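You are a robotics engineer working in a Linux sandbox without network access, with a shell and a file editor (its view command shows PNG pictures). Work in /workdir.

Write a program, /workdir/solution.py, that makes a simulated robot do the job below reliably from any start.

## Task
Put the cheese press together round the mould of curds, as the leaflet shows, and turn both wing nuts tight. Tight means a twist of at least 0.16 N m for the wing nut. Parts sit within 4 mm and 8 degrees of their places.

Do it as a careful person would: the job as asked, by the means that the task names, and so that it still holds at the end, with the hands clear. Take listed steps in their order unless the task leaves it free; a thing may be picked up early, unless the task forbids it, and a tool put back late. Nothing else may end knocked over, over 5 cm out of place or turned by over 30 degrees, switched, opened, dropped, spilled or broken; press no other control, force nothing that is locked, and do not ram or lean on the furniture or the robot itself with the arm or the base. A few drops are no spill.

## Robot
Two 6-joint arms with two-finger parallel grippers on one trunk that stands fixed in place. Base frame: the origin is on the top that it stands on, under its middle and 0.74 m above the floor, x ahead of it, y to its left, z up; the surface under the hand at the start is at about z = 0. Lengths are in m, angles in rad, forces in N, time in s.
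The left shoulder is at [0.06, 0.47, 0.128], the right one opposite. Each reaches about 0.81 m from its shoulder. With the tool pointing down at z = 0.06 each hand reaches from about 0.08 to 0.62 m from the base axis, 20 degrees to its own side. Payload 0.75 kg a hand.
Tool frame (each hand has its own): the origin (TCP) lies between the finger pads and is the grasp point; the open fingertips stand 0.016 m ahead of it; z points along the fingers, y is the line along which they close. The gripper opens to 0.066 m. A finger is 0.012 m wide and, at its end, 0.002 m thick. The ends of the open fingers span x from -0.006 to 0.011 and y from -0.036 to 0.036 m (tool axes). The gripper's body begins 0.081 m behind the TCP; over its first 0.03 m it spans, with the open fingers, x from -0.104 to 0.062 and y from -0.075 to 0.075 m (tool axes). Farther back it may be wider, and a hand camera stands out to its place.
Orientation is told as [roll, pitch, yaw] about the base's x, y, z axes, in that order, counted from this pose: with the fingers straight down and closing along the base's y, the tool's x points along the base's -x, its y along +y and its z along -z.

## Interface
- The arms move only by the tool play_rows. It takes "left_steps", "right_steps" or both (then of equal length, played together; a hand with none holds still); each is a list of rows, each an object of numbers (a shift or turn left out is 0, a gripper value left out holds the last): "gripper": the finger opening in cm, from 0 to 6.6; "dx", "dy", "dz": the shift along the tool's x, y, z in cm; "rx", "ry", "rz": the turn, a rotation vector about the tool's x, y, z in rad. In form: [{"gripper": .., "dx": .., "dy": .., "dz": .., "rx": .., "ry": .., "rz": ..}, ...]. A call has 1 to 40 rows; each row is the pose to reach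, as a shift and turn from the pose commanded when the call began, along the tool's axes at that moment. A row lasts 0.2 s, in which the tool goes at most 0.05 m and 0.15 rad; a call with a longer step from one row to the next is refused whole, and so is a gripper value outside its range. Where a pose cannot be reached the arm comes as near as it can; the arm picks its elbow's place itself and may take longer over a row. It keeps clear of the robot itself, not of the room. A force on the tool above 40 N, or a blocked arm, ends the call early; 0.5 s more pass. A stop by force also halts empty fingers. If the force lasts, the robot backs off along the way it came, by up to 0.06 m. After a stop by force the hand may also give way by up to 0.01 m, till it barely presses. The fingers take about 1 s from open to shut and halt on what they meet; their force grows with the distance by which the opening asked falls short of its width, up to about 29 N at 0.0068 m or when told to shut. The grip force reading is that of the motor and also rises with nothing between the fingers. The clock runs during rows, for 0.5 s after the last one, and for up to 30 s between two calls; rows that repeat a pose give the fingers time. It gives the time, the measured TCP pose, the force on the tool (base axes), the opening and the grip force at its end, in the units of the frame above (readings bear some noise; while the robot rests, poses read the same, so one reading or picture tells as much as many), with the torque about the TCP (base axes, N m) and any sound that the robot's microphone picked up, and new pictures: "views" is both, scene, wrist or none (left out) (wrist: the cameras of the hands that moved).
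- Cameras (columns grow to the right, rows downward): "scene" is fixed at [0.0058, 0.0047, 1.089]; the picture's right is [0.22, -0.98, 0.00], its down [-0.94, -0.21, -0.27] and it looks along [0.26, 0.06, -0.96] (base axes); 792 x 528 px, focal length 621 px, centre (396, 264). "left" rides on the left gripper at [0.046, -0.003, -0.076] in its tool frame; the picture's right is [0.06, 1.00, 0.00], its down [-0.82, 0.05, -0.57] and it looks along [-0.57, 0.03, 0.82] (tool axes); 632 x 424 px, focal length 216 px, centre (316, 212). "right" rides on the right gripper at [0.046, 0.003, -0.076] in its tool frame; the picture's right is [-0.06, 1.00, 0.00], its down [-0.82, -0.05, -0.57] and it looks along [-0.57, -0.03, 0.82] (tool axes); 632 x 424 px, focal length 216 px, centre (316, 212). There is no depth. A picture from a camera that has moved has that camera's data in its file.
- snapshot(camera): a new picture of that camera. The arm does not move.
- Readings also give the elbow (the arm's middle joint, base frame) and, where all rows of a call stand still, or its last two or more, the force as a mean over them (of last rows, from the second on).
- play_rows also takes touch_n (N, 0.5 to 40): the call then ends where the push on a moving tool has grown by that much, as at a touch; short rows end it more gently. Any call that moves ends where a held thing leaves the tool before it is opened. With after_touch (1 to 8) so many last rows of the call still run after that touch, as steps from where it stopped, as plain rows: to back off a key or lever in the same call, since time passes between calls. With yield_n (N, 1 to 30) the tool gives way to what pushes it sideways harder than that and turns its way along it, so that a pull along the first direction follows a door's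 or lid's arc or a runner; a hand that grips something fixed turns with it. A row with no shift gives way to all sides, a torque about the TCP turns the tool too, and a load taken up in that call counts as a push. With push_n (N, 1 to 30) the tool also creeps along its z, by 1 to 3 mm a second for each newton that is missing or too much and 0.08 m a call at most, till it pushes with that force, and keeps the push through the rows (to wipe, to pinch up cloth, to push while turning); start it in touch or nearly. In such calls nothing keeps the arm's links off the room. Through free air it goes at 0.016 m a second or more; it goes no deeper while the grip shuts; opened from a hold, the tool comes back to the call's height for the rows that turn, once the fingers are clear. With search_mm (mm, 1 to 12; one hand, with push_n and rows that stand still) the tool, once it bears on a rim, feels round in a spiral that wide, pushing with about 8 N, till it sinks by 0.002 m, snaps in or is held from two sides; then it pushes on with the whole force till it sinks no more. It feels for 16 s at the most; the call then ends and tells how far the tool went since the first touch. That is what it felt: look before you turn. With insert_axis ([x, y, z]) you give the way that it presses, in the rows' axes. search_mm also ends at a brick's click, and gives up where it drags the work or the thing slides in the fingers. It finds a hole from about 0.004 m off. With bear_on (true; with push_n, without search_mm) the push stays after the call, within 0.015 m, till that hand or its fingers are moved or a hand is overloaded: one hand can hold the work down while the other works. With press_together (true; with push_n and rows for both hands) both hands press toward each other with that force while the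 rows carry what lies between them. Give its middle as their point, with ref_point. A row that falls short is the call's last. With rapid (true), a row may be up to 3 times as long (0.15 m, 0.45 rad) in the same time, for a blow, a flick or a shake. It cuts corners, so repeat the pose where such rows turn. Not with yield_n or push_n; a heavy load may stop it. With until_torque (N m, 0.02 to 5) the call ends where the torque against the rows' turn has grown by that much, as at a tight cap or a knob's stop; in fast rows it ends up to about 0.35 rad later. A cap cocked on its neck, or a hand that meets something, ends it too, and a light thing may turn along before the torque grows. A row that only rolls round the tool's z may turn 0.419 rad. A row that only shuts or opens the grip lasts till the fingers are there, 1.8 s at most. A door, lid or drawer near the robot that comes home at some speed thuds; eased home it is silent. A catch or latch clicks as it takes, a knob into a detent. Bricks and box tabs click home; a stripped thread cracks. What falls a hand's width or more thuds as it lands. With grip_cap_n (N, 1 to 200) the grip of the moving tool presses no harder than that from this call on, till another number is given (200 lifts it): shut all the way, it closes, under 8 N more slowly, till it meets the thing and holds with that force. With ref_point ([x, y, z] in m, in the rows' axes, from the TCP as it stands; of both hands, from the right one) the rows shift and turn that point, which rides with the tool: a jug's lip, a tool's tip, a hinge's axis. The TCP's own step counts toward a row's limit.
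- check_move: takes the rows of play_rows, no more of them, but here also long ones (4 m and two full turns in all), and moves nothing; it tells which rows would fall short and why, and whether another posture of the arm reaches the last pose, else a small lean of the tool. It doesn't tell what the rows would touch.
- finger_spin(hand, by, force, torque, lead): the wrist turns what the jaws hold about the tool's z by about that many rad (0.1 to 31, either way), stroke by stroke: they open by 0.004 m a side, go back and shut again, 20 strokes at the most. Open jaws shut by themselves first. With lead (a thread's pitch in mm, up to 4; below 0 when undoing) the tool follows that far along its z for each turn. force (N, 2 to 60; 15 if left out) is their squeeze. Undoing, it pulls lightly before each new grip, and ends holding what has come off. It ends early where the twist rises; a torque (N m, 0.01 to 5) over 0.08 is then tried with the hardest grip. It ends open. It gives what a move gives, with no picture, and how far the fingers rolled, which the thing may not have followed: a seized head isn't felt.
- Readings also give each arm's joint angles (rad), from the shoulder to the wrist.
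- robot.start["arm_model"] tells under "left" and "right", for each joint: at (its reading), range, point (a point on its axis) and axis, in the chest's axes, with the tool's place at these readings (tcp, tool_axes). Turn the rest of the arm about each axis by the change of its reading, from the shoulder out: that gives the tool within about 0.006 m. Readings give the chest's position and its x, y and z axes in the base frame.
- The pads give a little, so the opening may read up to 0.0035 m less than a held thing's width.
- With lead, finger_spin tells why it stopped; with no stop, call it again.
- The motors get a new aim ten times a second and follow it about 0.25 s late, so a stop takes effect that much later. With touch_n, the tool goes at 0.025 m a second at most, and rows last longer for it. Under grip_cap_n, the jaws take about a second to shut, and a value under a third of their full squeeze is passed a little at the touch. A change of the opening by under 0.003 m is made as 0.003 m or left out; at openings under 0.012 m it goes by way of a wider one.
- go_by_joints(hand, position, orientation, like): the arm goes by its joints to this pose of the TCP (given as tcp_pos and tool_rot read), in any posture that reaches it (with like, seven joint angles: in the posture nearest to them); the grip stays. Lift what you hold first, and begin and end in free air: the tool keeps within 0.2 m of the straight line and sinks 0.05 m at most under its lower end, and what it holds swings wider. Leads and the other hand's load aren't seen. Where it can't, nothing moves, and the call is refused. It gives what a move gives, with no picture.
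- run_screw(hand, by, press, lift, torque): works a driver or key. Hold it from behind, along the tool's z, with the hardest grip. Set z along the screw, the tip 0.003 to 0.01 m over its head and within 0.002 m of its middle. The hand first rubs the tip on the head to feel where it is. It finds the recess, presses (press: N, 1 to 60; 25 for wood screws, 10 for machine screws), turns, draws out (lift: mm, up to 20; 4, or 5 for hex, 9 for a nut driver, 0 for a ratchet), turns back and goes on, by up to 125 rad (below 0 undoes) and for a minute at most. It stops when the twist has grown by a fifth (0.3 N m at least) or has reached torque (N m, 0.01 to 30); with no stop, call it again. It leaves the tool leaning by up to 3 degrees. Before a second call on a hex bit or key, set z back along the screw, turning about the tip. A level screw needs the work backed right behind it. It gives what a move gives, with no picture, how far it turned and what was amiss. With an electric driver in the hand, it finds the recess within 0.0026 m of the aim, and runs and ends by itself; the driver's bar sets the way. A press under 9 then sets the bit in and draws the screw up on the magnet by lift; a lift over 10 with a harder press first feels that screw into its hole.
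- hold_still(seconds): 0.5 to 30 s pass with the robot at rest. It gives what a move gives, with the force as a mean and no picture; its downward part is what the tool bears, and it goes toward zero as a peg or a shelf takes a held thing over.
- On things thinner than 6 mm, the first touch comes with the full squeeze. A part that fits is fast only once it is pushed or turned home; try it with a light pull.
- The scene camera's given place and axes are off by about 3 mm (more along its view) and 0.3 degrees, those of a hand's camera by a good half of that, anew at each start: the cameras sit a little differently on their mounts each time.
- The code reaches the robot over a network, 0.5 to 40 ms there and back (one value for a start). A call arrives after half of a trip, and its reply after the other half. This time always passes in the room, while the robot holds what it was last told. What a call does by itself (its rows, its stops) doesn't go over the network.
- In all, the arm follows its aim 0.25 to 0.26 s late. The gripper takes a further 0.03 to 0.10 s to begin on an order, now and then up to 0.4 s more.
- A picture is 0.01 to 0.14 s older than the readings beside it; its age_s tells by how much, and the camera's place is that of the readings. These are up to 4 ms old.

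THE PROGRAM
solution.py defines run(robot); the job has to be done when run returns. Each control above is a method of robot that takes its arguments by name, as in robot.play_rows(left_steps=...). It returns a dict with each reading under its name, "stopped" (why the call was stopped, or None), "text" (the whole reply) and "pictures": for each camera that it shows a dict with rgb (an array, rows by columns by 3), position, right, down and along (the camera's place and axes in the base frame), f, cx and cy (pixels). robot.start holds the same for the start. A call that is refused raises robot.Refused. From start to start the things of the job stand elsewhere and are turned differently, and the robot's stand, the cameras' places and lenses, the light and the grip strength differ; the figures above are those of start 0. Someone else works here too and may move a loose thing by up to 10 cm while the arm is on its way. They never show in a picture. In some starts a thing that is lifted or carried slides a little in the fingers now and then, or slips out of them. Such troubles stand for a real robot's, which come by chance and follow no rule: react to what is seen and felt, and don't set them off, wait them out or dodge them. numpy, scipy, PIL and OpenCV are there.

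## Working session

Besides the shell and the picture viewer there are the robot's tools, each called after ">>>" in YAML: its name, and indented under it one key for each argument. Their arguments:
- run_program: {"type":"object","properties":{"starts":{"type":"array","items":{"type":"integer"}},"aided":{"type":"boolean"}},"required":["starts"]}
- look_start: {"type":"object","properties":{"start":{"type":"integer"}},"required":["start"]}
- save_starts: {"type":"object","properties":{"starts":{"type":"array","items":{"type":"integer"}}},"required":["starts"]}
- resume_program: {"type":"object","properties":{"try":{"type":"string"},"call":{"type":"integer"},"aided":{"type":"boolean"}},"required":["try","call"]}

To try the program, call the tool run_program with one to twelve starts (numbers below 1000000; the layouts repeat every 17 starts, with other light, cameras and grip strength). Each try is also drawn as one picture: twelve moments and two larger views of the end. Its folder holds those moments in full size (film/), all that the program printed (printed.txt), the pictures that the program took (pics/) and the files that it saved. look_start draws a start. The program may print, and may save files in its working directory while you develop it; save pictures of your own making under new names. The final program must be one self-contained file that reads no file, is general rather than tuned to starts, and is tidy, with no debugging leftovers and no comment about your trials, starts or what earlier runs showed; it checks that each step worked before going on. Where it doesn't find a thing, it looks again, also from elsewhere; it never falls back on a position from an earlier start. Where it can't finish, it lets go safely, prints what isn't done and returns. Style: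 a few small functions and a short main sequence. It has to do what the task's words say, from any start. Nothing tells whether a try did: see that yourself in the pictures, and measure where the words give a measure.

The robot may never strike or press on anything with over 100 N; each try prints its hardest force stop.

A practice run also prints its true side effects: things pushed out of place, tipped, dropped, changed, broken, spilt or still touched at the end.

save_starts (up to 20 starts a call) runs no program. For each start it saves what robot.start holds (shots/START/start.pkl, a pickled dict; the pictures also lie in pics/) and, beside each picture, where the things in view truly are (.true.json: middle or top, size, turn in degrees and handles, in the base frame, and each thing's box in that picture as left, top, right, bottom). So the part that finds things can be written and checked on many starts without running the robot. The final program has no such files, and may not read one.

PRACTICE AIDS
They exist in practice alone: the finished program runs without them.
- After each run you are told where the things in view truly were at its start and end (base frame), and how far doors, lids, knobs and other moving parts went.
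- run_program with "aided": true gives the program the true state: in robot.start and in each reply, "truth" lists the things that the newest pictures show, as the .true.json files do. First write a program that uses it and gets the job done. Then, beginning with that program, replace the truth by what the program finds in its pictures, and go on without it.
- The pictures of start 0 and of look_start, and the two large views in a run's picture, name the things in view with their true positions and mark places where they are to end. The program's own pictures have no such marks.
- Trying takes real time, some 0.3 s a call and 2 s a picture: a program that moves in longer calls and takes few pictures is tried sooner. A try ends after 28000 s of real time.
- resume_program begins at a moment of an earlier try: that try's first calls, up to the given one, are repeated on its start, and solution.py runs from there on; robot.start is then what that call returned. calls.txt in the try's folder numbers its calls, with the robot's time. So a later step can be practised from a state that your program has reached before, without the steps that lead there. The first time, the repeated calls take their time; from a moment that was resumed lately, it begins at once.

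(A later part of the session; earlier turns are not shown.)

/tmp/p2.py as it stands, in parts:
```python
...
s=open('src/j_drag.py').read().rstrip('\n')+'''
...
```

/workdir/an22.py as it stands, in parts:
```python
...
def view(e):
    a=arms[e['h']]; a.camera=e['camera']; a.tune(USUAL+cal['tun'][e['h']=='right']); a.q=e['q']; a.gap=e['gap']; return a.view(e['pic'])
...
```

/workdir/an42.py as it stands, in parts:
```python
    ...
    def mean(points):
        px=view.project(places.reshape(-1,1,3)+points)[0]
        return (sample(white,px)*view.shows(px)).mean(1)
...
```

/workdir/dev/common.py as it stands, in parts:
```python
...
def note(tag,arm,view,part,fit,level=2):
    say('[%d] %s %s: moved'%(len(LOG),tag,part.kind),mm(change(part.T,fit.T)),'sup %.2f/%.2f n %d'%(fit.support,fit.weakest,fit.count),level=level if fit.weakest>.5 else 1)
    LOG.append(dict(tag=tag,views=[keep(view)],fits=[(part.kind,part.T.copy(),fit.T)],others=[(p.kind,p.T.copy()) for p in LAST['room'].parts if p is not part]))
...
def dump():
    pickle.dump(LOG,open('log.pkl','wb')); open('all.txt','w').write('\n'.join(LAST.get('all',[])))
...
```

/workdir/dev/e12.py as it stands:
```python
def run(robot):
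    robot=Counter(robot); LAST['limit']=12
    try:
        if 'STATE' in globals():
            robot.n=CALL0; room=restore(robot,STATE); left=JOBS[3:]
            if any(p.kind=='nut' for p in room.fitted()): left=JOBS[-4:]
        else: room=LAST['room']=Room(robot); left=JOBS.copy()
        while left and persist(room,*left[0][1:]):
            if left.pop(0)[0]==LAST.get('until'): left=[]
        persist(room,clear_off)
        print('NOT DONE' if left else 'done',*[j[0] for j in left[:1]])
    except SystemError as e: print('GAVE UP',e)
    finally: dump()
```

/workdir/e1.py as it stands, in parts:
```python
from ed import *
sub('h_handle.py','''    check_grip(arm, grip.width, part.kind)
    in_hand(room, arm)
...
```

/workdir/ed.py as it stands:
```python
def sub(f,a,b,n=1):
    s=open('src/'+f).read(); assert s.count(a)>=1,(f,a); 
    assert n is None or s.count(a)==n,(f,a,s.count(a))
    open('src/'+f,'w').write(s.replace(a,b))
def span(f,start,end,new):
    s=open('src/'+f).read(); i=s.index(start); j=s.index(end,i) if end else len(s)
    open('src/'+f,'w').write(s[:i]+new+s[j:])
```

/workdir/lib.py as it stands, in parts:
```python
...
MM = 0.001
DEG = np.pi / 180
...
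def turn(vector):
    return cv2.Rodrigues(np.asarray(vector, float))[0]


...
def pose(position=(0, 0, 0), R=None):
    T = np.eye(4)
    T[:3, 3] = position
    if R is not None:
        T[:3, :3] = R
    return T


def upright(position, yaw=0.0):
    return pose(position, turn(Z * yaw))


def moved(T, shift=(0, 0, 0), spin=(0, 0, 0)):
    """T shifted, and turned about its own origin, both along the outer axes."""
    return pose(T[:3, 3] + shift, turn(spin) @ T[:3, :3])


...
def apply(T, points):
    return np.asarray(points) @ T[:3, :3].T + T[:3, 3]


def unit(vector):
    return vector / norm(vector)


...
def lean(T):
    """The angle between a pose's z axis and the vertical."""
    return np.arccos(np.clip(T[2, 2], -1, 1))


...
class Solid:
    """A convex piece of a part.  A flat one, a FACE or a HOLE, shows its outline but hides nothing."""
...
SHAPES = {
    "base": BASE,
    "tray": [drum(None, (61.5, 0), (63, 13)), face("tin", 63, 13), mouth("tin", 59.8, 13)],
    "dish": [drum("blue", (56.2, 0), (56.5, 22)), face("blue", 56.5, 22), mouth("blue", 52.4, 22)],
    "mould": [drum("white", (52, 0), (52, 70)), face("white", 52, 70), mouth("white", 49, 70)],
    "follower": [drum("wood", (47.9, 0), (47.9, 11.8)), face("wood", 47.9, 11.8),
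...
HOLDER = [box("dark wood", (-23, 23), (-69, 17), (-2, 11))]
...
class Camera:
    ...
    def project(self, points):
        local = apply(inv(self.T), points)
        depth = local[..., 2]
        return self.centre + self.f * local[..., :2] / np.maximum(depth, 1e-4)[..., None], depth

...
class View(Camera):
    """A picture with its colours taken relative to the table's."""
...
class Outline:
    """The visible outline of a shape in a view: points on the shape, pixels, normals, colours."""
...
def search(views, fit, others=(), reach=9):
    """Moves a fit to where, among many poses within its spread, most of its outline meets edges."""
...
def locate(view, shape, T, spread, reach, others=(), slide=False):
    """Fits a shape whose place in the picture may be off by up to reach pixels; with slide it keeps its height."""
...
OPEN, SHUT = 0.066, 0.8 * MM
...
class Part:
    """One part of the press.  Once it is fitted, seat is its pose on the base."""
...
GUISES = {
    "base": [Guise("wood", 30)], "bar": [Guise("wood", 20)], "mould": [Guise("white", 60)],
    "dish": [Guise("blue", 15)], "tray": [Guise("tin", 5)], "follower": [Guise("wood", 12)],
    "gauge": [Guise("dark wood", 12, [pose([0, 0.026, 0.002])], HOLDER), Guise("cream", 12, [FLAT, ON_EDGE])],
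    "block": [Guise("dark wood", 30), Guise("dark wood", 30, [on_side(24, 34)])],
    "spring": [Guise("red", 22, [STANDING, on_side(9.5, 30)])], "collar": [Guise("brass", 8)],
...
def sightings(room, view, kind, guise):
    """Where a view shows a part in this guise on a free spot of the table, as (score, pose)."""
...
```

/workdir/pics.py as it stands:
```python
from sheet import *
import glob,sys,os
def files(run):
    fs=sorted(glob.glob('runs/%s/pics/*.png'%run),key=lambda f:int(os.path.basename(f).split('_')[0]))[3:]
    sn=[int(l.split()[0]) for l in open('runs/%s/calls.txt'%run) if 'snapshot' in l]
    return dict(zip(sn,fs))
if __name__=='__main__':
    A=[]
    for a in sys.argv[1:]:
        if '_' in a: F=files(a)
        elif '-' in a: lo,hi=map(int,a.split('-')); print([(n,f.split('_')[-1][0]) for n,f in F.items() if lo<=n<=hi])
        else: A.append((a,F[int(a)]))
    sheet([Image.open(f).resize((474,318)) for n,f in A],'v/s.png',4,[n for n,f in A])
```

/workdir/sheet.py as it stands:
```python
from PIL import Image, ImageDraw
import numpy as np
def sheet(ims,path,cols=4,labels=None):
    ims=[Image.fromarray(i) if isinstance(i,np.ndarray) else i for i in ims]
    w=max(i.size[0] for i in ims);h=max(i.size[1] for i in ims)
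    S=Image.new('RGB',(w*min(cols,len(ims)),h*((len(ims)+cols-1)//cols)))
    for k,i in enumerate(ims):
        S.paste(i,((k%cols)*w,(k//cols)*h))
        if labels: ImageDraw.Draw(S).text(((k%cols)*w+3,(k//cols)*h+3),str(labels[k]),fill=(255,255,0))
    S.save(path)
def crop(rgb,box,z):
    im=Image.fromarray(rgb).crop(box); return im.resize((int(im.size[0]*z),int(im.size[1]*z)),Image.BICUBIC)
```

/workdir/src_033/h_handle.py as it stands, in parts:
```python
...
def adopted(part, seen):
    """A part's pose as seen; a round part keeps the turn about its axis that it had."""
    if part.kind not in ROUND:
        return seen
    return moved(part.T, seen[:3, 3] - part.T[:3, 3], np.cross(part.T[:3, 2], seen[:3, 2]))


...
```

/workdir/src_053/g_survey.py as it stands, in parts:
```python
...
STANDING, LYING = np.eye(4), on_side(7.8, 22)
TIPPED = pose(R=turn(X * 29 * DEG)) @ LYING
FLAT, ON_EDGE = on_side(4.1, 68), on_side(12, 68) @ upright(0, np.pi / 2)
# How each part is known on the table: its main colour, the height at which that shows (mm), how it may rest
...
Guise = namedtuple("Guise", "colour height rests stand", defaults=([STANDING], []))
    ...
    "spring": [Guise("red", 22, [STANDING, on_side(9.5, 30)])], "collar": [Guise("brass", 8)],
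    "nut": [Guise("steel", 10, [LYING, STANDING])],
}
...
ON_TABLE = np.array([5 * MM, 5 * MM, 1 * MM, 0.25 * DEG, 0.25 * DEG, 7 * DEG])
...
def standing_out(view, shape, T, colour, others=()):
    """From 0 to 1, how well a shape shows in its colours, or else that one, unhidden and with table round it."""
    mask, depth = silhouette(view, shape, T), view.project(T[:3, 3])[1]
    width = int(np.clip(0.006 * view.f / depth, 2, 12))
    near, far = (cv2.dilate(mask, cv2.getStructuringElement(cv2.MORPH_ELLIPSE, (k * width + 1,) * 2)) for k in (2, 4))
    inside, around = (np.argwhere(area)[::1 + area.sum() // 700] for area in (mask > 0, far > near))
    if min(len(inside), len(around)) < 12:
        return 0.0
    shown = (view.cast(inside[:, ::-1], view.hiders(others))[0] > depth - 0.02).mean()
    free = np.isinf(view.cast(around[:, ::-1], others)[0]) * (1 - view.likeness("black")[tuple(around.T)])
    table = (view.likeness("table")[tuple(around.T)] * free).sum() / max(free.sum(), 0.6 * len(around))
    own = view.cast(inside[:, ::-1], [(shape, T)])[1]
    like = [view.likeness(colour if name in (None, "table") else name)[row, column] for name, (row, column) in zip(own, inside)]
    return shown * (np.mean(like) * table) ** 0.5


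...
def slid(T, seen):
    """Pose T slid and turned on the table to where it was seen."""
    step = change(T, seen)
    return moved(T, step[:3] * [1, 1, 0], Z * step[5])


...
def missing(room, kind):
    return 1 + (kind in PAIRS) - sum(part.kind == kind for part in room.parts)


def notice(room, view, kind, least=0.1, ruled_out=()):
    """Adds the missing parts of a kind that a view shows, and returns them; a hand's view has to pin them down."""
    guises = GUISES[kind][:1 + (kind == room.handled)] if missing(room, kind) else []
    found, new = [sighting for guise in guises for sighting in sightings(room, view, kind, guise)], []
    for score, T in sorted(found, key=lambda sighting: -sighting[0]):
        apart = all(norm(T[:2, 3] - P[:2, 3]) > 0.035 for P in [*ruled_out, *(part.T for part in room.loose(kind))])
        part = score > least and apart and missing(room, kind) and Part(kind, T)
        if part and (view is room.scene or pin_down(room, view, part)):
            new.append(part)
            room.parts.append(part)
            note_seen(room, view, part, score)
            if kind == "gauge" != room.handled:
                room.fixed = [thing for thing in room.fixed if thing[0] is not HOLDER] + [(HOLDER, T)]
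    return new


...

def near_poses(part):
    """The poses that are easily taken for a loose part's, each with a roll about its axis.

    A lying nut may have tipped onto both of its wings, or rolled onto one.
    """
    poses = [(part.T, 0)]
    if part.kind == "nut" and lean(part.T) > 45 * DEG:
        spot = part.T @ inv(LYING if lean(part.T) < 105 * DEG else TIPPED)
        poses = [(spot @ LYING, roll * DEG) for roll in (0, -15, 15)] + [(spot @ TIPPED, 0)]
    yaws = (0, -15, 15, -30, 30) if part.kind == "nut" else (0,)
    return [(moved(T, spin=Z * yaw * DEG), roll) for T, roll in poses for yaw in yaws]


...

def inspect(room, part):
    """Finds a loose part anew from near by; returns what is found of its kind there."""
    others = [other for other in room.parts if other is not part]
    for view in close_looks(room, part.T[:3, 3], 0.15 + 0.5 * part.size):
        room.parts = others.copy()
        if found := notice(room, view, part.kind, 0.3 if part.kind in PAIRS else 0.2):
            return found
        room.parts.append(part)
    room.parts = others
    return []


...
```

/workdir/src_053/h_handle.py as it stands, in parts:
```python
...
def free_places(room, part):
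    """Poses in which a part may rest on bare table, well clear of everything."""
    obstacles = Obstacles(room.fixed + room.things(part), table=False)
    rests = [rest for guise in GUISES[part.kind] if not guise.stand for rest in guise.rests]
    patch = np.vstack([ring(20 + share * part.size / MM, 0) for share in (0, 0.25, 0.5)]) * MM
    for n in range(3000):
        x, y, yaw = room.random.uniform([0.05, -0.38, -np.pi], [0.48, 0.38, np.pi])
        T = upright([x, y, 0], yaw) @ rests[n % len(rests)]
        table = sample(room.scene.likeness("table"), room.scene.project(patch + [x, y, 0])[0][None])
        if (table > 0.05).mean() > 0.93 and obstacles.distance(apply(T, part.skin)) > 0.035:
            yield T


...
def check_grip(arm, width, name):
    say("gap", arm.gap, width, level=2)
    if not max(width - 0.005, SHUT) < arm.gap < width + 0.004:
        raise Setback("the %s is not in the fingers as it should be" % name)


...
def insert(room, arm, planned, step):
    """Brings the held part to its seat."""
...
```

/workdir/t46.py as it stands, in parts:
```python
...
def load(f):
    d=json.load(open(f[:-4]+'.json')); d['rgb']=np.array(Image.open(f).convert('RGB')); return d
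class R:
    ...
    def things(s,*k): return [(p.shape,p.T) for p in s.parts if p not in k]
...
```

View /workdir/v/s.png

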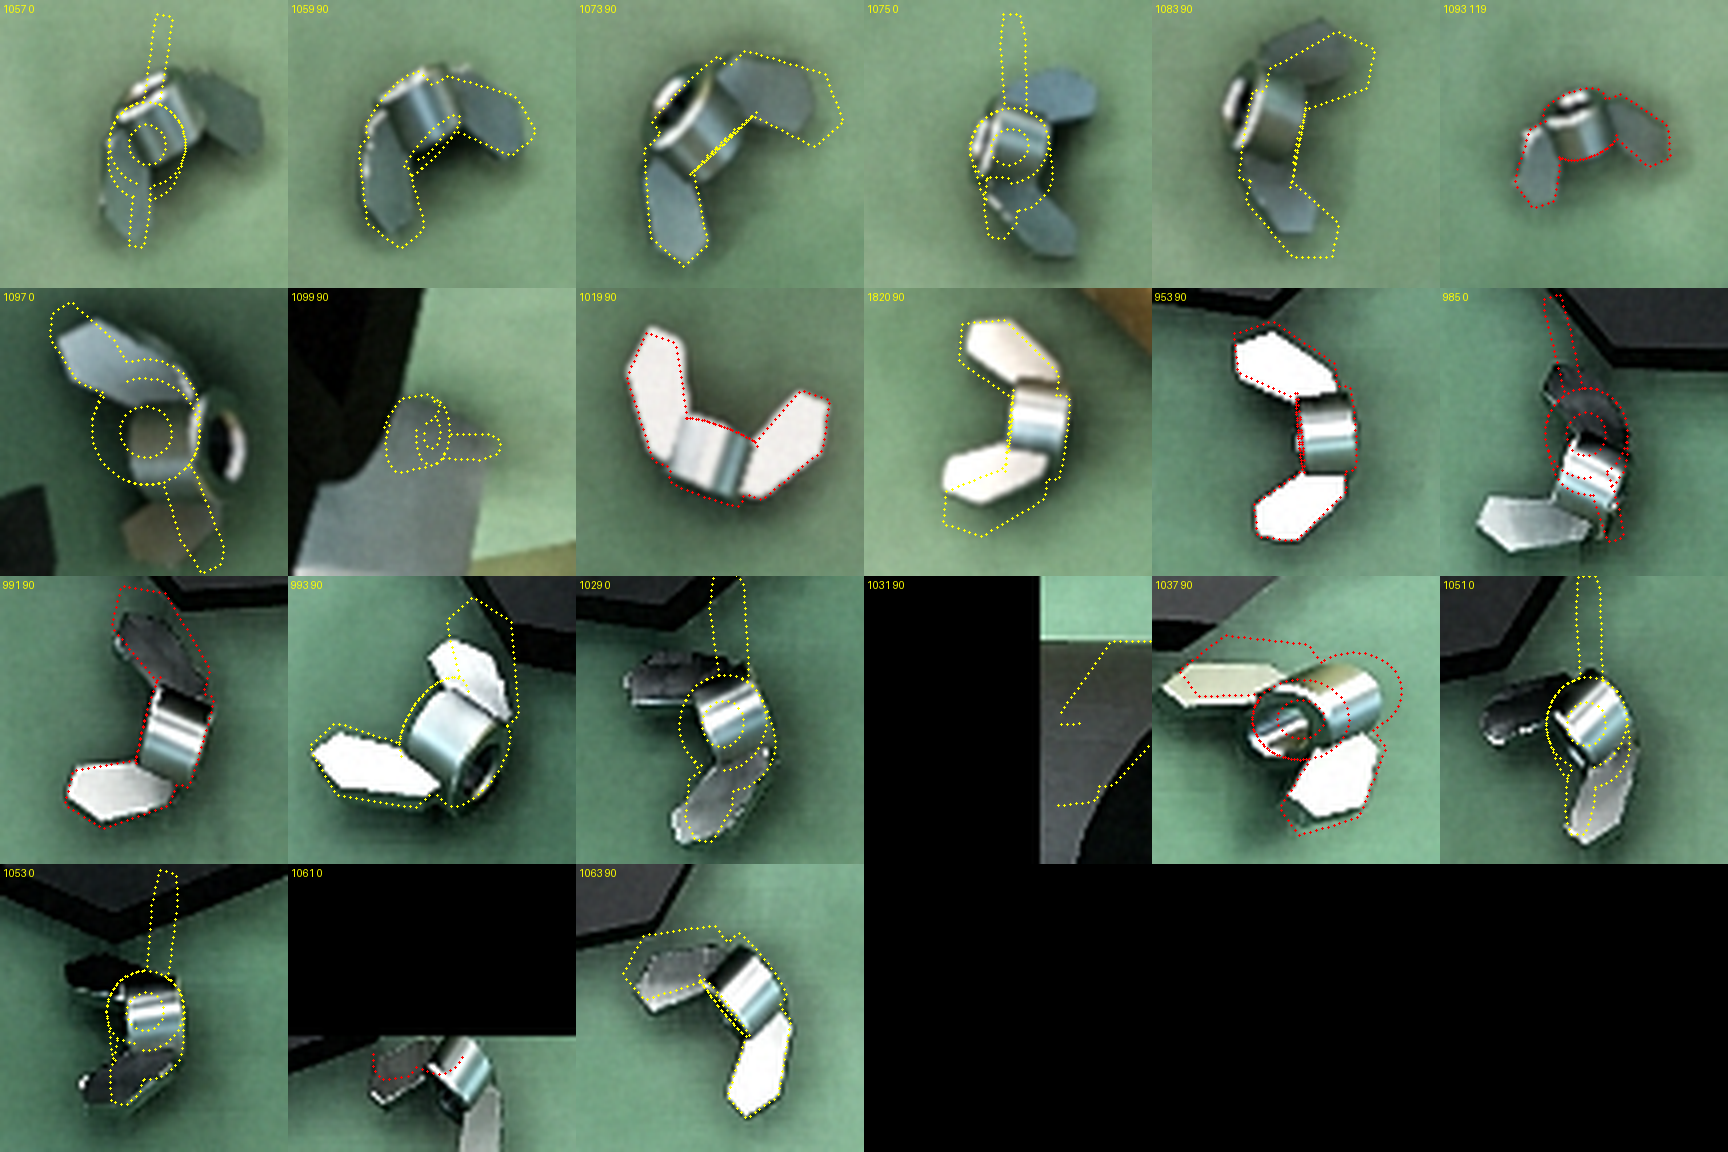

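```bash
cd /workdir && python - <<'E'
import glob,re,numpy as np,collections
G=collections.defaultdict(list); S=collections.defaultdict(list); H=collections.defaultdict(list)
for f in glob.glob('runs/0[345]*/all.txt'):
    if int(f[5:8])<37: continue
    for l in open(f):
        m=re.match(r'\.gap (\S+) (\S+)',l)
        if m: G[round(float(m[2])*1e3,1)].append((float(m[1])-float(m[2]))*1e3)
        m=re.search(r'near nut .* lean (\d+) score (\S+) off (\S+)',l)
        if m: S[m[1]].append(float(m[2]))
        m=re.search(r'in hand (\w+):.* sup (\S+)/(\S+) n',l)
        if m: H[m[1]].append(float(m[2]))
np.set_printoptions(precision=2,suppress=True,linewidth=200)
for k,v in sorted(G.items()): v=np.sort(v); print(k,len(v),v[:6],np.median(v).round(1),v[-4:])
for k,v in S.items(): v=np.sort(v); print('lean',k,len(v),v[:10],np.percentile(v,[10,50]))
for k,v in H.items(): v=np.sort(v); print('in hand',k,len(v),v[:6],np.percentile(v,[10,50]))
E
```

```text
3.0 313 [-1.6 -1.6 -1.6 -1.5 -1.5 -1.5] -0.4 [0.8 0.9 0.9 1.2]
3.5 156 [-1.3 -1.3 -1.3 -1.3 -1.3 -1.3] -0.5 [-0.1 -0.1 -0.1 -0.1]
7.5 73 [-0.5 -0.3 -0.3 -0.3 -0.3 -0.3] -0.1 [0.1 0.1 0.1 0.1]
8.0 57 [-1.4 -1.4 -1.4 -1.3 -1.3 -1.3] -1.2 [-1. -1. -1. -1.]
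10.3 155 [-10.3  -8.9  -1.9  -1.1  -1.1  -1.1] -0.8 [-0.2 -0.2  0.   0.3]
11.8 22 [-2.4 -1.  -1.  -0.8 -0.8 -0.8] -0.6 [0.4 0.7 0.7 0.7]
15.4 829 [-13.7 -12.7  -3.2  -1.7  -1.1  -1.1] -0.2 [0.2 0.2 0.2 0.2]
19.0 209 [-1.7 -1.7 -1.7 -1.6 -1.6 -1.6] -1.3 [-1. -1. -1. -1.]
24.0 86 [-1.3 -1.3 -1.3 -1.3 -1.3 -1.3] -1.2 [-0.8 -0.2 -0.2 -0.2]
25.0 204 [-2.  -1.9 -1.9 -1.9 -1.8 -1.8] -1.5 [-1.1 -0.9 -0.9 -0.9]
26.0 160 [-1.9 -1.9 -1.8 -1.8 -1.6 -1.6] -1.4 [-1.1 -1.1 -1.1 -1.1]
36.0 148 [-1. -1. -1. -1. -1. -1.] -0.8 [-0.6 -0.6 -0.6 -0.6]
48.0 250 [-2.  -2.  -2.  -1.9 -1.9 -1.9] -1.2 [-0.7 -0.7 -0.7 -0.5]
lean 90 359 [0.24 0.31 0.32 0.33 0.34 0.34 0.35 0.36 0.37 0.37] [0.49 0.72]
lean 0 82 [0.21 0.22 0.3  0.31 0.32 0.32 0.32 0.33 0.34 0.35] [0.34 0.5 ]
in hand tray 49 [0.26 0.37 0.42 0.46 0.47 0.48] [0.48 0.73]
in hand dish 52 [0.33 0.49 0.5  0.53 0.54 0.54] [0.55 0.71]
in hand mould 53 [0.27 0.31 0.33 0.35 0.36 0.39] [0.4  0.67]
in hand follower 53 [0.34 0.35 0.35 0.39 0.42 0.48] [0.48 0.77]
in hand block 50 [0.39 0.43 0.45 0.49 0.5  0.51] [0.51 0.65]
in hand bar 54 [0.42 0.6  0.69 0.76 0.76 0.79] [0.79 0.88]
in hand gauge 39 [0.42 0.45 0.67 0.72 0.81 0.81] [0.79 0.96]
in hand spring 75 [0.65 0.67 0.68 0.68 0.69 0.7 ] [0.71 0.91]
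in hand collar 70 [0.42 0.55 0.58 0.6  0.63 0.69] [0.75 0.87]
in hand nut 70 [0.51 0.55 0.58 0.59 0.59 0.61] [0.64 0.81]
```

```bash
cd /workdir && grep -n -B6 -A8 -E "^\.gap 0\.012[0-9]* 0\.0154" runs/0[345]*/all.txt | cut -c1-200 | head -40; python - <<'E'
import sys; sys.path.insert(0,'/workdir')
from ed import *
sub('g_survey.py','''TIPPED = pose(R=turn(X * 29 * DEG)) @ LYING
''','''TIPPED = pose(R=turn(X * 29 * DEG)) @ LYING  # a lying nut may tip onto both of its wings, or roll onto one
ROLLED = [LYING @ upright(0, roll * DEG) for roll in (-17, 17)]
''')
sub('g_survey.py','''"nut": [Guise("steel", 10, [LYING, STANDING])],''','''"nut": [Guise("steel", 10, [LYING, STANDING]), Guise("steel", 10, [TIPPED, *ROLLED])],''')
span('g_survey.py','def near_poses(part):','def inspect(room, part):','''def wings_level(kind, T):
    """Pose T; a lying nut counts as level, which is how the fingers roll it."""
    return T @ upright(0, -np.arctan2(*T[2, :2])) if kind == "nut" and lean(T) > 45 * DEG else T


def near_poses(part):
    """The poses that are easily taken for a loose part's."""
    poses = [part.T]
    if part.kind == "nut" and lean(part.T) > 45 * DEG:
        spot = part.T @ inv(LYING if lean(part.T) < 105 * DEG else TIPPED)
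        poses = [spot @ rest for rest in (LYING, TIPPED, *ROLLED)]
    yaws = (0, -15, 15, -30, 30) if part.kind == "nut" else (0,)
    return [moved(T, spin=Z * yaw * DEG) for T in poses for yaw in yaws]


def pin_down(room, view, part):
    """Corrects the place of a part on the table by a near view; tells whether it showed well.

    From low down, a nut shows only that it is there, not just how it lies.
    """
    others = room.things(part) + [thing for thing in room.fixed if thing[0] is HOLDER]
    fits = [(locate(view, part.shape, T, ON_TABLE, reach, others), T) for T in near_poses(part) for reach in (20, 0)]
    fit, T = max(fits, key=lambda found: found[0].support - 0.24 * abs(lean(found[1]) - lean(part.T)))
    note("pick", None, view, part, fit)
    shows = fit.support > 0.52 and (fit.weakest > 0.3 or part.kind == "gauge")
    if shows and (part.kind != "nut" or unit((view.T - part.T)[:3, 3])[2] > 0.55):
        part.T = wings_level(part.kind, slid(T, part.adopted(fit.T)))
    return shows


''')
sub('g_survey.py','missing(room, kind) and Part(kind, T)','missing(room, kind) and Part(kind, wings_level(kind, T))')
sub('h_handle.py','if not guise.stand for rest in guise.rests]','if not guise.stand for rest in guise.rests][:2]')
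sub('h_handle.py','if not max(width - 0.005, SHUT) < arm.gap < width + 0.004:','if not 0.95 * width - 2 * MM < arm.gap < width + 4 * MM:')
E
grep -n "def inspect" src/g_survey.py; ./build.sh dev/common.py dev/e12.py; python t46.py
```

```text
runs/043_start48/all.txt-827-.   sink [ 1.17  0.38 -5.85] pressed 4.8 [-4.9 -4.9  7.3]
runs/043_start48/all.txt-828-.   sink [ 1.17  0.38 -5.85] pressed 5.4 [-3.4 -2.1  9.8]
runs/043_start48/all.txt-829-   peck [0. 0.] left 5.9 [-3.4 -2.1  9.8]
runs/043_start48/all.txt-830-   rolled [-2.   5.   4.7] [0.   0.18 0.18]
runs/043_start48/all.txt-831-   pull [-0.29  0.32  0.26] [ -2.8 -10.7  -8.9]
runs/043_start48/all.txt-832-   pull [-0.36  0.84  0.62] [  2.    2.4 -11.3]
runs/043_start48/all.txt:833:.gap 0.0122 0.0154
runs/043_start48/all.txt-834-== nut call 1142 cpu 335
runs/043_start48/all.txt-835-== fit_parts call 1142 cpu 335
runs/043_start48/all.txt-836-.   press in scene [ 1.58 -3.17  1.72  0.04  0.56 -1.82] 0.78/0.76
runs/043_start48/all.txt-837-.   lookout 30 now 3.5 [1.5  1.54 1.6  1.63]
runs/043_start48/all.txt-838-.   press in view left 2 [-0.12 -0.12  0.84  0.12  0.56 -0.07] 0.90/0.88/389 1
runs/043_start48/all.txt-839-.   lookout 30 now 1.5 [0.56 0.56 0.56 0.6 ]
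runs/043_start48/all.txt-840-.   press in view right 2 [ 0.72  0.71 -0.7  -0.04  0.3   0.04] 0.72/0.63/454 3
runs/043_start48/all.txt-841-.[148] 2 views bas 0.81/0.74/796 tra 0.80/0.73/465 dis 0.80/0.72/270 fol 0.00/0.00/0 blo 0.00/0.00/0 bar 0.80/0.68/41 gau 0.00/0.00/0 spr 0.00/0.00/0 spr 0.00/0.00/0 col 0
207:def inspect(room, part):
053_start70 1057 want T got 119 | 0.42@119 0.37@119 0.36@119 0.23@119 0.23@90 0.23@0 15.9s
053_start70 1059 want T got - | 0.25@90 0.22@90 0.20@90 0.20@90 0.19@90 0.19@90 21.4s
053_start70 1073 want T got 119 | 0.70@119 0.66@119 0.66@119 0.28@90 0.28@90 0.28@119 11.5s
053_start70 1075 want T got - | 0.23@0 0.23@90 0.22@90 0.21@0 0.20@0 0.19@90 19.3s
053_start70 1083 want T got 119 | 0.43@119 0.43@119 0.31@119 0.29@90 0.27@90 0.25@90 15.3s
053_start70 1093 want T got 119 | 0.68@119 0.67@119 0.65@119 0.64@119 0.40@90 0.36@90 12.8s
053_start70 1097 want T got 119 | 0.33@119 0.29@119 0.26@119 0.23@119 0.20@119 0.16@0 19.6s
053_start70 1099 want T got 119 | 0.51@119 0.50@119 0.49@119 0.39@119 0.22@90 0.21@90 16.7s
053_start70 1019 want L got 90 | 0.82@90 0.81@90 0.78@90 0.76@90 0.73@90 0.70@90 12.7s
053_start70 1820 want L got 90 | 0.47@90 0.44@90 0.26@90 0.24@90 0.23@90 0.23@90 19.4s
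053_start76 953 want L got 90 | 0.68@90 0.62@90 0.62@90 0.60@90 0.56@119 0.54@119 15.8s
053_start76 985 want L got 90 | 0.41@90 0.37@90 0.34@90 0.33@119 0.32@0 0.30@0 18.8s
053_start76 991 want L got 90 | 0.56@90 0.47@90 0.43@90 0.36@90 0.35@90 0.30@90 16.4s
053_start76 993 want L got 90 | 0.53@90 0.27@90 0.20@0 0.19@90 0.19@90 0.19@0 26.7s
053_start76 1029 want L got 90 | 0.43@90 0.36@90 0.32@90 0.30@90 0.30@90 0.29@90 20.9s
053_start76 1031 want L got 90 | 0.42@90 0.32@90 0.30@90 0.25@90 0.23@90 0.21@90 27.4s
053_start76 1037 want L got 90 | 0.49@90 0.40@90 0.30@90 0.28@90 0.26@90 0.22@90 23.2s
053_start76 1051 want L got - | 0.30@90 0.25@0 0.22@90 0.22@0 0.21@0 0.20@90 19.0s
053_start76 1053 want L got 90 | 0.36@90 0.25@0 0.24@0 0.24@0 0.22@0 0.22@0 17.5s
053_start76 1061 want L got 90 | 0.52@90 0.49@90 0.47@90 0.40@90 0.35@0 0.35@90 8.9s
053_start76 1063 want L got 90 | 0.55@90 0.48@90 0.46@119 0.35@90 0.33@90 0.32@119 10.4s
```

View /workdir/v/s.png

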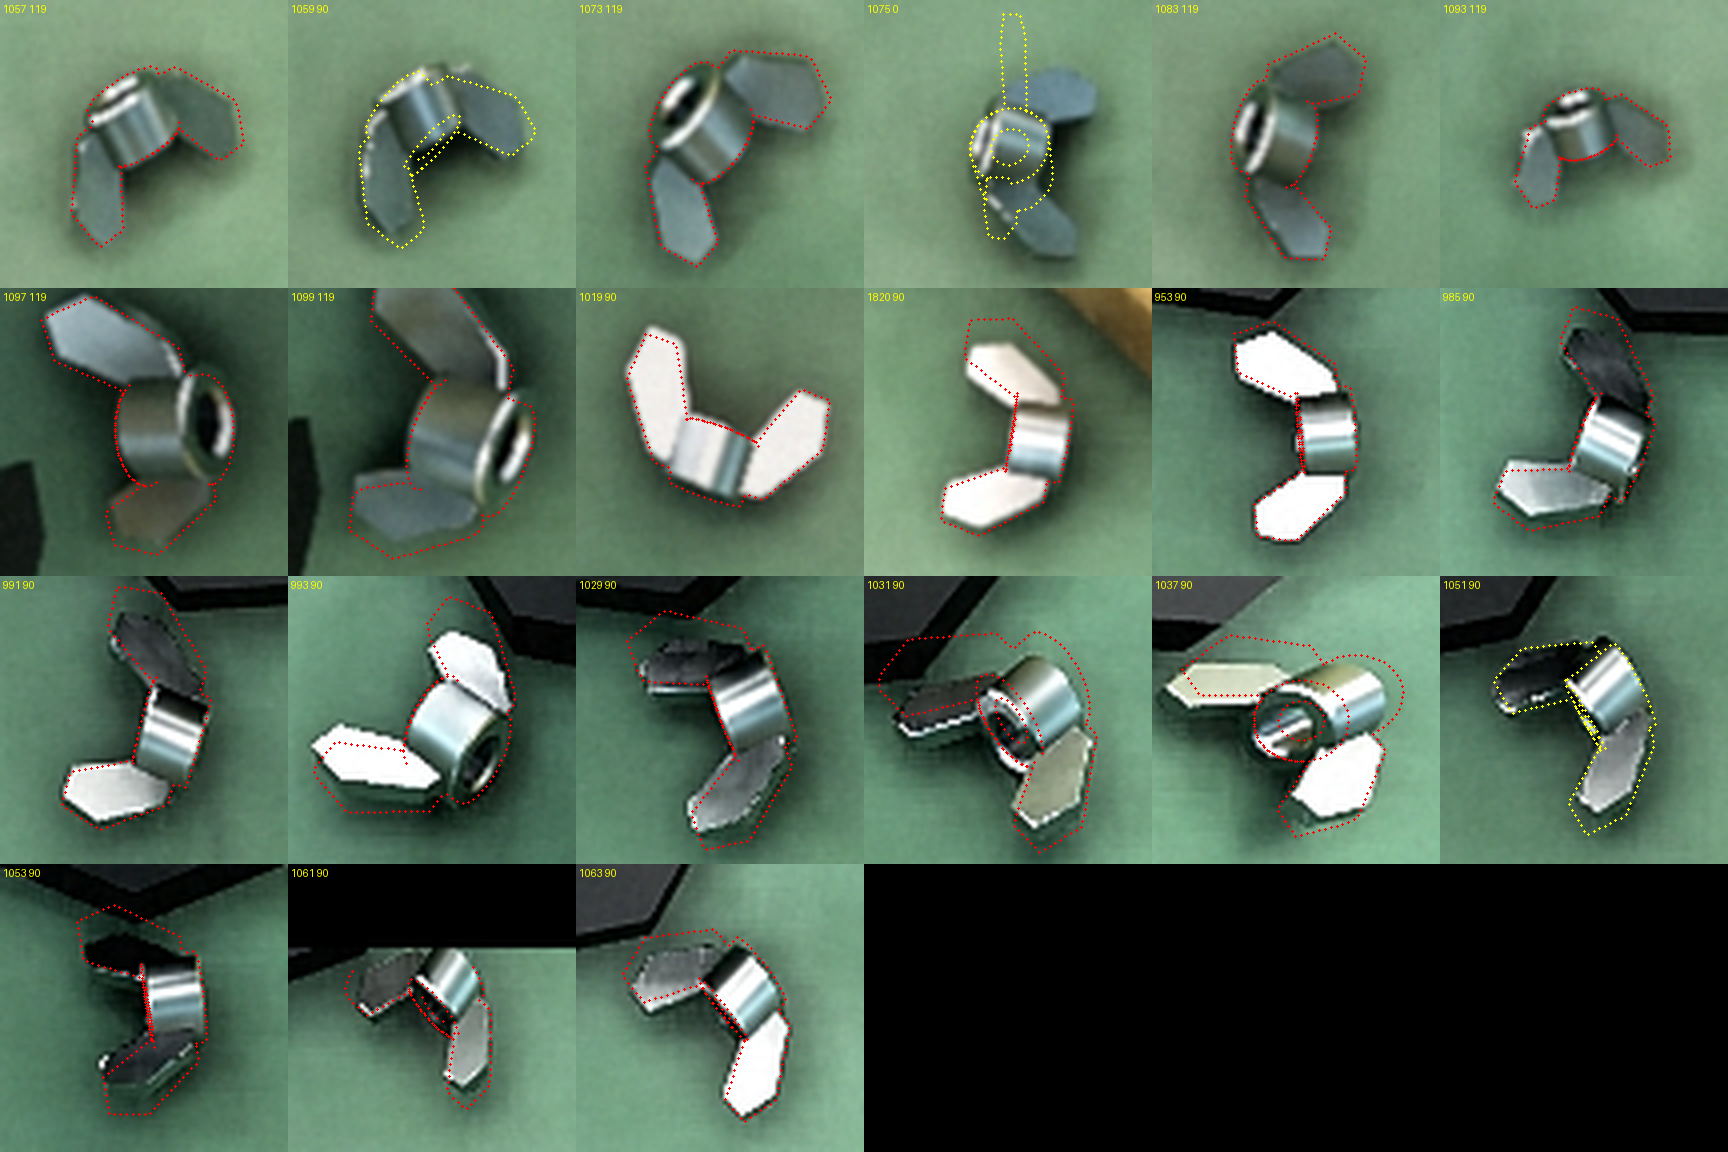

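```bash
cd /workdir && cat > t47.py <<'E'
from t46 import *
import glob,os
def view_of(e):
    v=View(dict(f=e['f'],cx=e['centre'][0]+.5,cy=e['centre'][1]+.5,rgb=cv2.imdecode(e['image'],1)),e['camera'],table=e['table'])
    v.front=[([Solid(c/MM,col,h) for c,col,h in sh],T) for sh,T in e['front']]
    return v
if not os.path.exists('nutviews.pkl'):
    C=[]
    for f in sorted(glob.glob('runs/0[345]*/log.pkl')):
        if int(f[5:8])<37: continue
        for i,e in enumerate(pickle.load(open(f,'rb'))):
            if e['tag']=='seen' and e['fits'][0][0]=='nut': C.append((f[5:-8],i,e))
    pickle.dump(C,open('nutviews.pkl','wb'))
C=pickle.load(open('nutviews.pkl','rb'))
def job(c):
    run,i,e=c; v=view_of(e['views'][0]); T0=e['fits'][0][1]; room=LAST['room']=R(); solution.note_seen=lambda *a:0; solution.note=lambda *a,**k:0
    room.parts=[Part(k,T) for k,T in e['others']]
    t0=time.time(); S=sorted((s for g in GUISES['nut'] for s in sightings(room,v,'nut',g)),key=lambda s:-s[0]); dt=time.time()-t0
    mid=lambda T: apply(T,[0,0,.008])
    near=[(s,T) for s,T in S if norm(mid(T)-mid(T0))<.03]; far=[s for s,T in S if norm(mid(T)-mid(T0))>=.03]
    st=max([s for s,T in near if lean(T)<.5],default=0); ly=max([s for s,T in near if lean(T)>.5],default=0)
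    T=near[0][1] if near else T0
    c=v.project(apply(T,[0,0,.011]))[0].round().astype(int); k=3; r=32
    im=np.array(Image.fromarray(v.image.astype(np.uint8)).crop((c[0]-r,c[1]-r,c[0]+r,c[1]+r)).resize((2*r*k,)*2,Image.LANCZOS))
    for p in Outline(v,SHAPES['nut'],T,spacing=2).pixels: cv2.circle(im,tuple(int(x) for x in (p+.5-c+r)*k),1,(255,0,0),-1)
    return (run,i,round(lean(T0)/DEG),st,ly,max(far,default=0),dt),Image.fromarray(im)
if __name__=='__main__':
    S=[c for c in C if lean(c[2]['fits'][0][1])<.5]; print(len(C),len(S))
    out=sorted(Pool(2).map(job,S,1),key=lambda o:o[0][3]-o[0][4])
    for o in out[:24]: print('%s %d lean %d standing %.2f lying %.2f far %.2f %.0fs'%o[0])
    print('mean time',np.mean([o[0][-1] for o in out]),'standing',np.percentile([o[0][3] for o in out],[5,25,50]),'lying max',max(o[0][4] for o in out))
    sheet([o[1] for o in out[:27]],'v/s.png',9,['%.2f %.2f'%o[0][3:5] for o in out[:27]])
E
time timeout 570 python t47.py
```

```text
441 82
real	9m30.019s
user	0m1.366s
sys	0m0.514s
```

View /workdir/v/s.png

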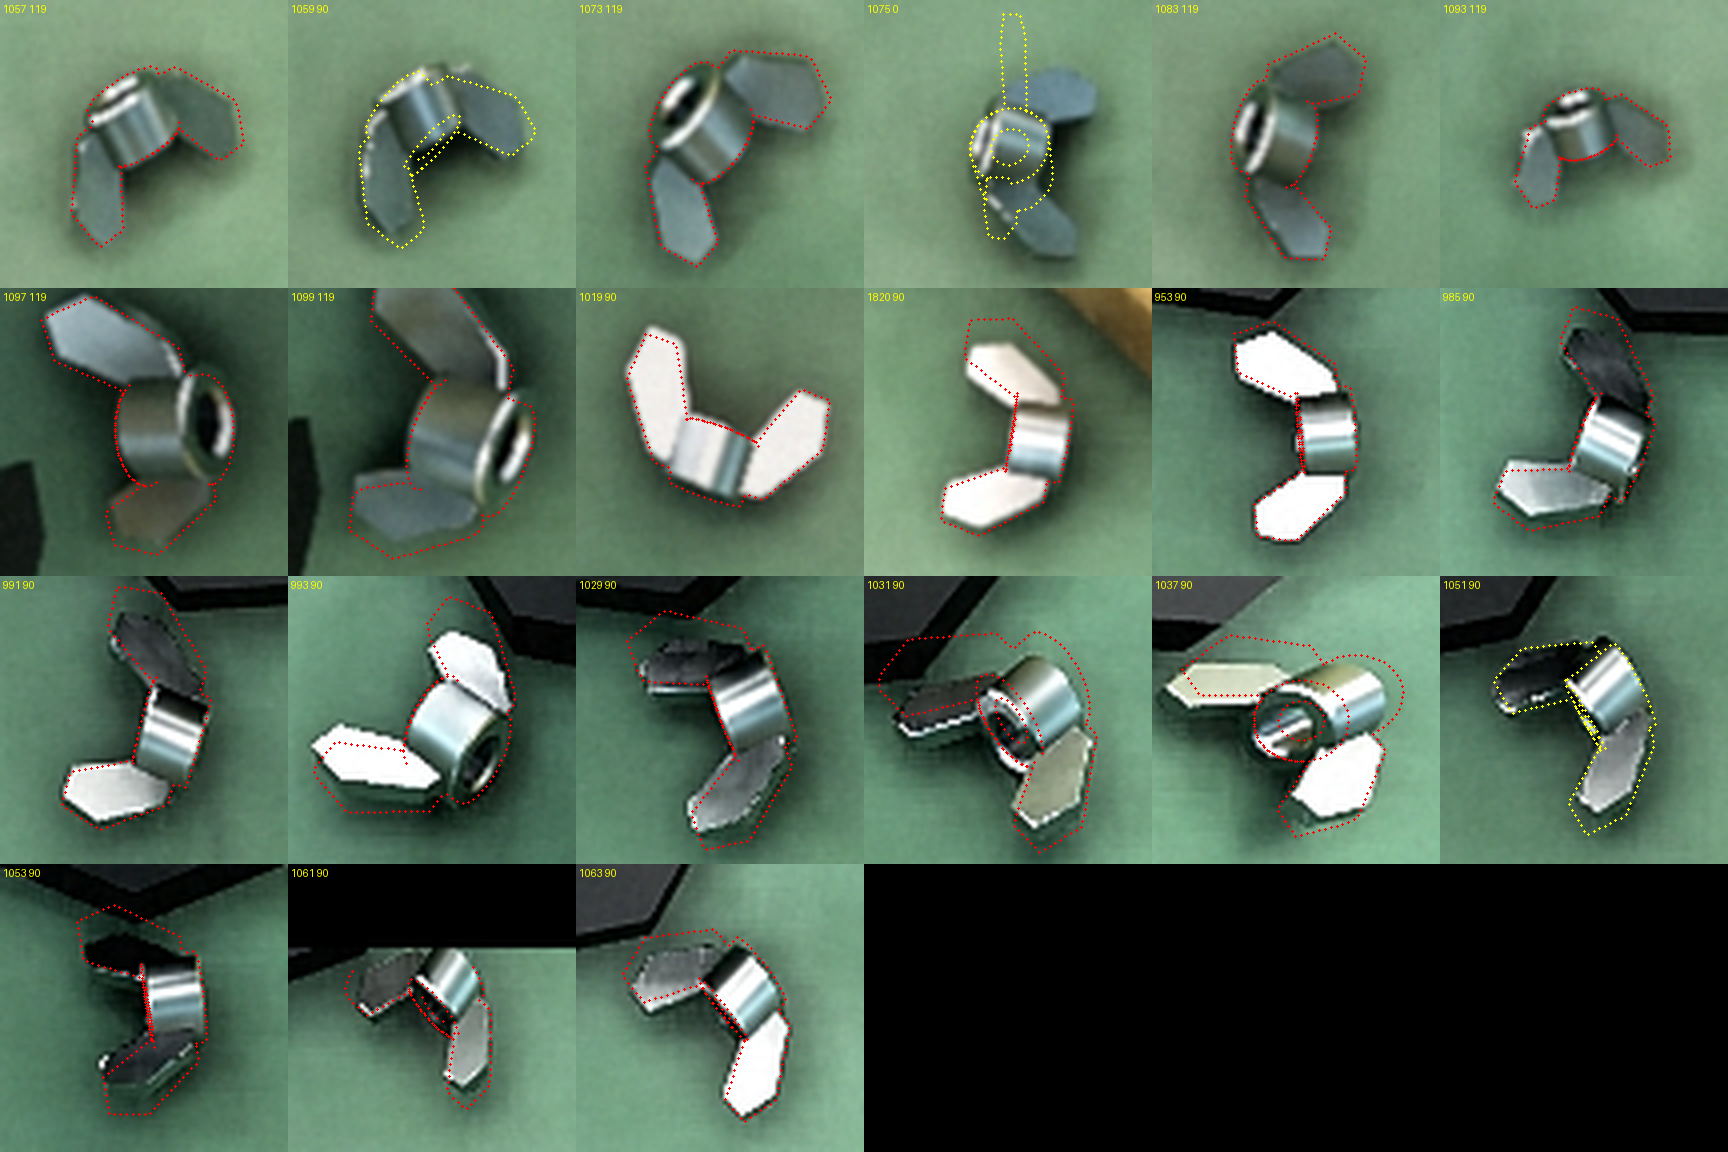

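```bash
cd /workdir && pkill -f t47.py; cat > t48.py <<'E'
from t47 import *
import cProfile,pstats
S=[c for c in C if lean(c[2]['fits'][0][1])<.5]
cProfile.run('[job(c) for c in S[:2]]','/tmp/prof'); pstats.Stats('/tmp/prof').sort_stats('cumtime').print_stats(16)
E
python t48.py | cut -c1-150
```

```text
Mon Jan  4 05:05:24 2027    /tmp/prof

         8084714 function calls (8075362 primitive calls) in 37.718 seconds

   Ordered by: cumulative time
   List reduced from 446 to 16 due to restriction <16>

   ncalls  tottime  percall  cumtime  percall filename:lineno(function)
      2/1    0.000    0.000   37.718   37.718 {built-in method builtins.exec}
        1    0.001    0.001   37.718   37.718 <string>:1(<module>)
        2    0.002    0.001   37.717   18.858 /workdir/t47.py:15(job)
 9448/102    0.006    0.000   36.506    0.358 {built-in method builtins.sorted}
      272    0.001    0.000   36.505    0.134 /workdir/t47.py:18(<genexpr>)
      274    0.012    0.000   36.505    0.133 /workdir/solution.py:1075(sightings)
     2670    2.462    0.001   23.516    0.009 /workdir/solution.py:1047(standing_out)
       32    0.003    0.000   19.173    0.599 {method 'sort' of 'list' objects}
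     2400    0.034    0.000   19.170    0.008 /workdir/solution.py:1082(<lambda>)
    12066    5.370    0.000   12.023    0.001 /workdir/solution.py:233(cast)
      270    0.012    0.000    9.897    0.037 /workdir/solution.py:436(locate)
     8010    0.016    0.000    9.475    0.001 /workdir/solution.py:1051(<genexpr>)
     5944    9.426    0.002    9.426    0.002 {dilate}
     1352    0.128    0.000    6.584    0.005 /workdir/solution.py:283(__init__)
   440443    5.572    0.000    5.572    0.000 {method 'reduce' of 'numpy.ufunc' objects}
      270    0.166    0.001    5.457    0.020 /workdir/solution.py:371(refine)
```

```bash
cd /workdir && python - <<'E'
import sys; sys.path.insert(0,'/workdir')
from ed import *
sub('g_survey.py','''    near, far = (cv2.dilate(mask, cv2.getStructuringElement(cv2.MORPH_ELLIPSE, (k * width + 1,) * 2)) for k in (2, 4))
    inside, around = (np.argwhere(area)[::1 + area.sum() // 700] for area in (mask > 0, far > near))
''','''    x, y, across, down = cv2.boundingRect(mask)
    corner = np.maximum([y - 2 * width, x - 2 * width], 0)
    mask = mask[corner[0]:y + down + 2 * width, corner[1]:x + across + 2 * width]
    near, far = (cv2.dilate(mask, cv2.getStructuringElement(cv2.MORPH_ELLIPSE, (k * width + 1,) * 2)) for k in (2, 4))
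    inside, around = (corner + np.argwhere(area)[::1 + area.sum() // 700] for area in (mask > 0, far > near))
''')
E
./build.sh dev/common.py dev/e12.py; python t48.py | cut -c1-150 | head -14; (python t47.py > t47.out 2>&1 &) ; sleep 540; cat t47.out
```

```text
Mon Jan  4 05:05:57 2027    /tmp/prof

         8087384 function calls (8078032 primitive calls) in 24.305 seconds

   Ordered by: cumulative time
   List reduced from 447 to 16 due to restriction <16>

   ncalls  tottime  percall  cumtime  percall filename:lineno(function)
      2/1    0.000    0.000   24.305   24.305 {built-in method builtins.exec}
        1    0.002    0.002   24.304   24.304 <string>:1(<module>)
        2    0.002    0.001   24.303   12.151 /workdir/t47.py:15(job)
 9448/102    0.006    0.000   23.158    0.227 {built-in method builtins.sorted}
      272    0.001    0.000   23.158    0.085 /workdir/t47.py:18(<genexpr>)
      274    0.011    0.000   23.157    0.085 /workdir/solution.py:1078(sightings)
441 82
052_start58 27 lean 0 standing 0.11 lying 0.26 far 0.34 7s
043_start36 117 lean 0 standing 0.21 lying 0.30 far 0.09 10s
052_start58 25 lean 0 standing 0.17 lying 0.18 far 0.84 7s
051_start58 26 lean 0 standing 0.38 lying 0.39 far 0.12 10s
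043_start38 119 lean 0 standing 0.31 lying 0.24 far 0.10 17s
038_start17 40 lean 0 standing 0.34 lying 0.25 far 0.12 10s
051_start53 135 lean 0 standing 0.31 lying 0.20 far 0.12 16s
047_start42 40 lean 0 standing 0.40 lying 0.28 far 0.11 15s
038_start8 128 lean 0 standing 0.57 lying 0.44 far 0.16 9s
037_start4 133 lean 0 standing 0.30 lying 0.16 far 0.18 14s
043_start50 117 lean 0 standing 0.33 lying 0.17 far 0.05 14s
043_start36 139 lean 0 standing 0.45 lying 0.29 far 0.05 12s
037_start0 118 lean 0 standing 0.33 lying 0.15 far 0.04 11s
043_start48 126 lean 0 standing 0.34 lying 0.16 far 0.28 11s
037_start4 121 lean 0 standing 0.37 lying 0.19 far 0.15 12s
043_start35 138 lean 0 standing 0.27 lying 0.08 far 0.10 11s
037_start12 121 lean 0 standing 0.48 lying 0.29 far 0.01 12s
043_start35 134 lean 0 standing 0.36 lying 0.16 far 0.01 11s
043_start47 123 lean 0 standing 0.32 lying 0.12 far 0.15 12s
051_start53 119 lean 0 standing 0.40 lying 0.19 far 0.03 12s
038_start8 147 lean 0 standing 0.44 lying 0.22 far 0.15 13s
047_start42 50 lean 0 standing 0.41 lying 0.19 far 0.11 14s
038_start3 140 lean 0 standing 0.45 lying 0.22 far 0.16 11s
038_start3 130 lean 0 standing 0.40 lying 0.17 far 0.05 9s
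mean time 11.355162393756029 standing [0.3 0.4 0.5] lying max 0.4371439802345248
```

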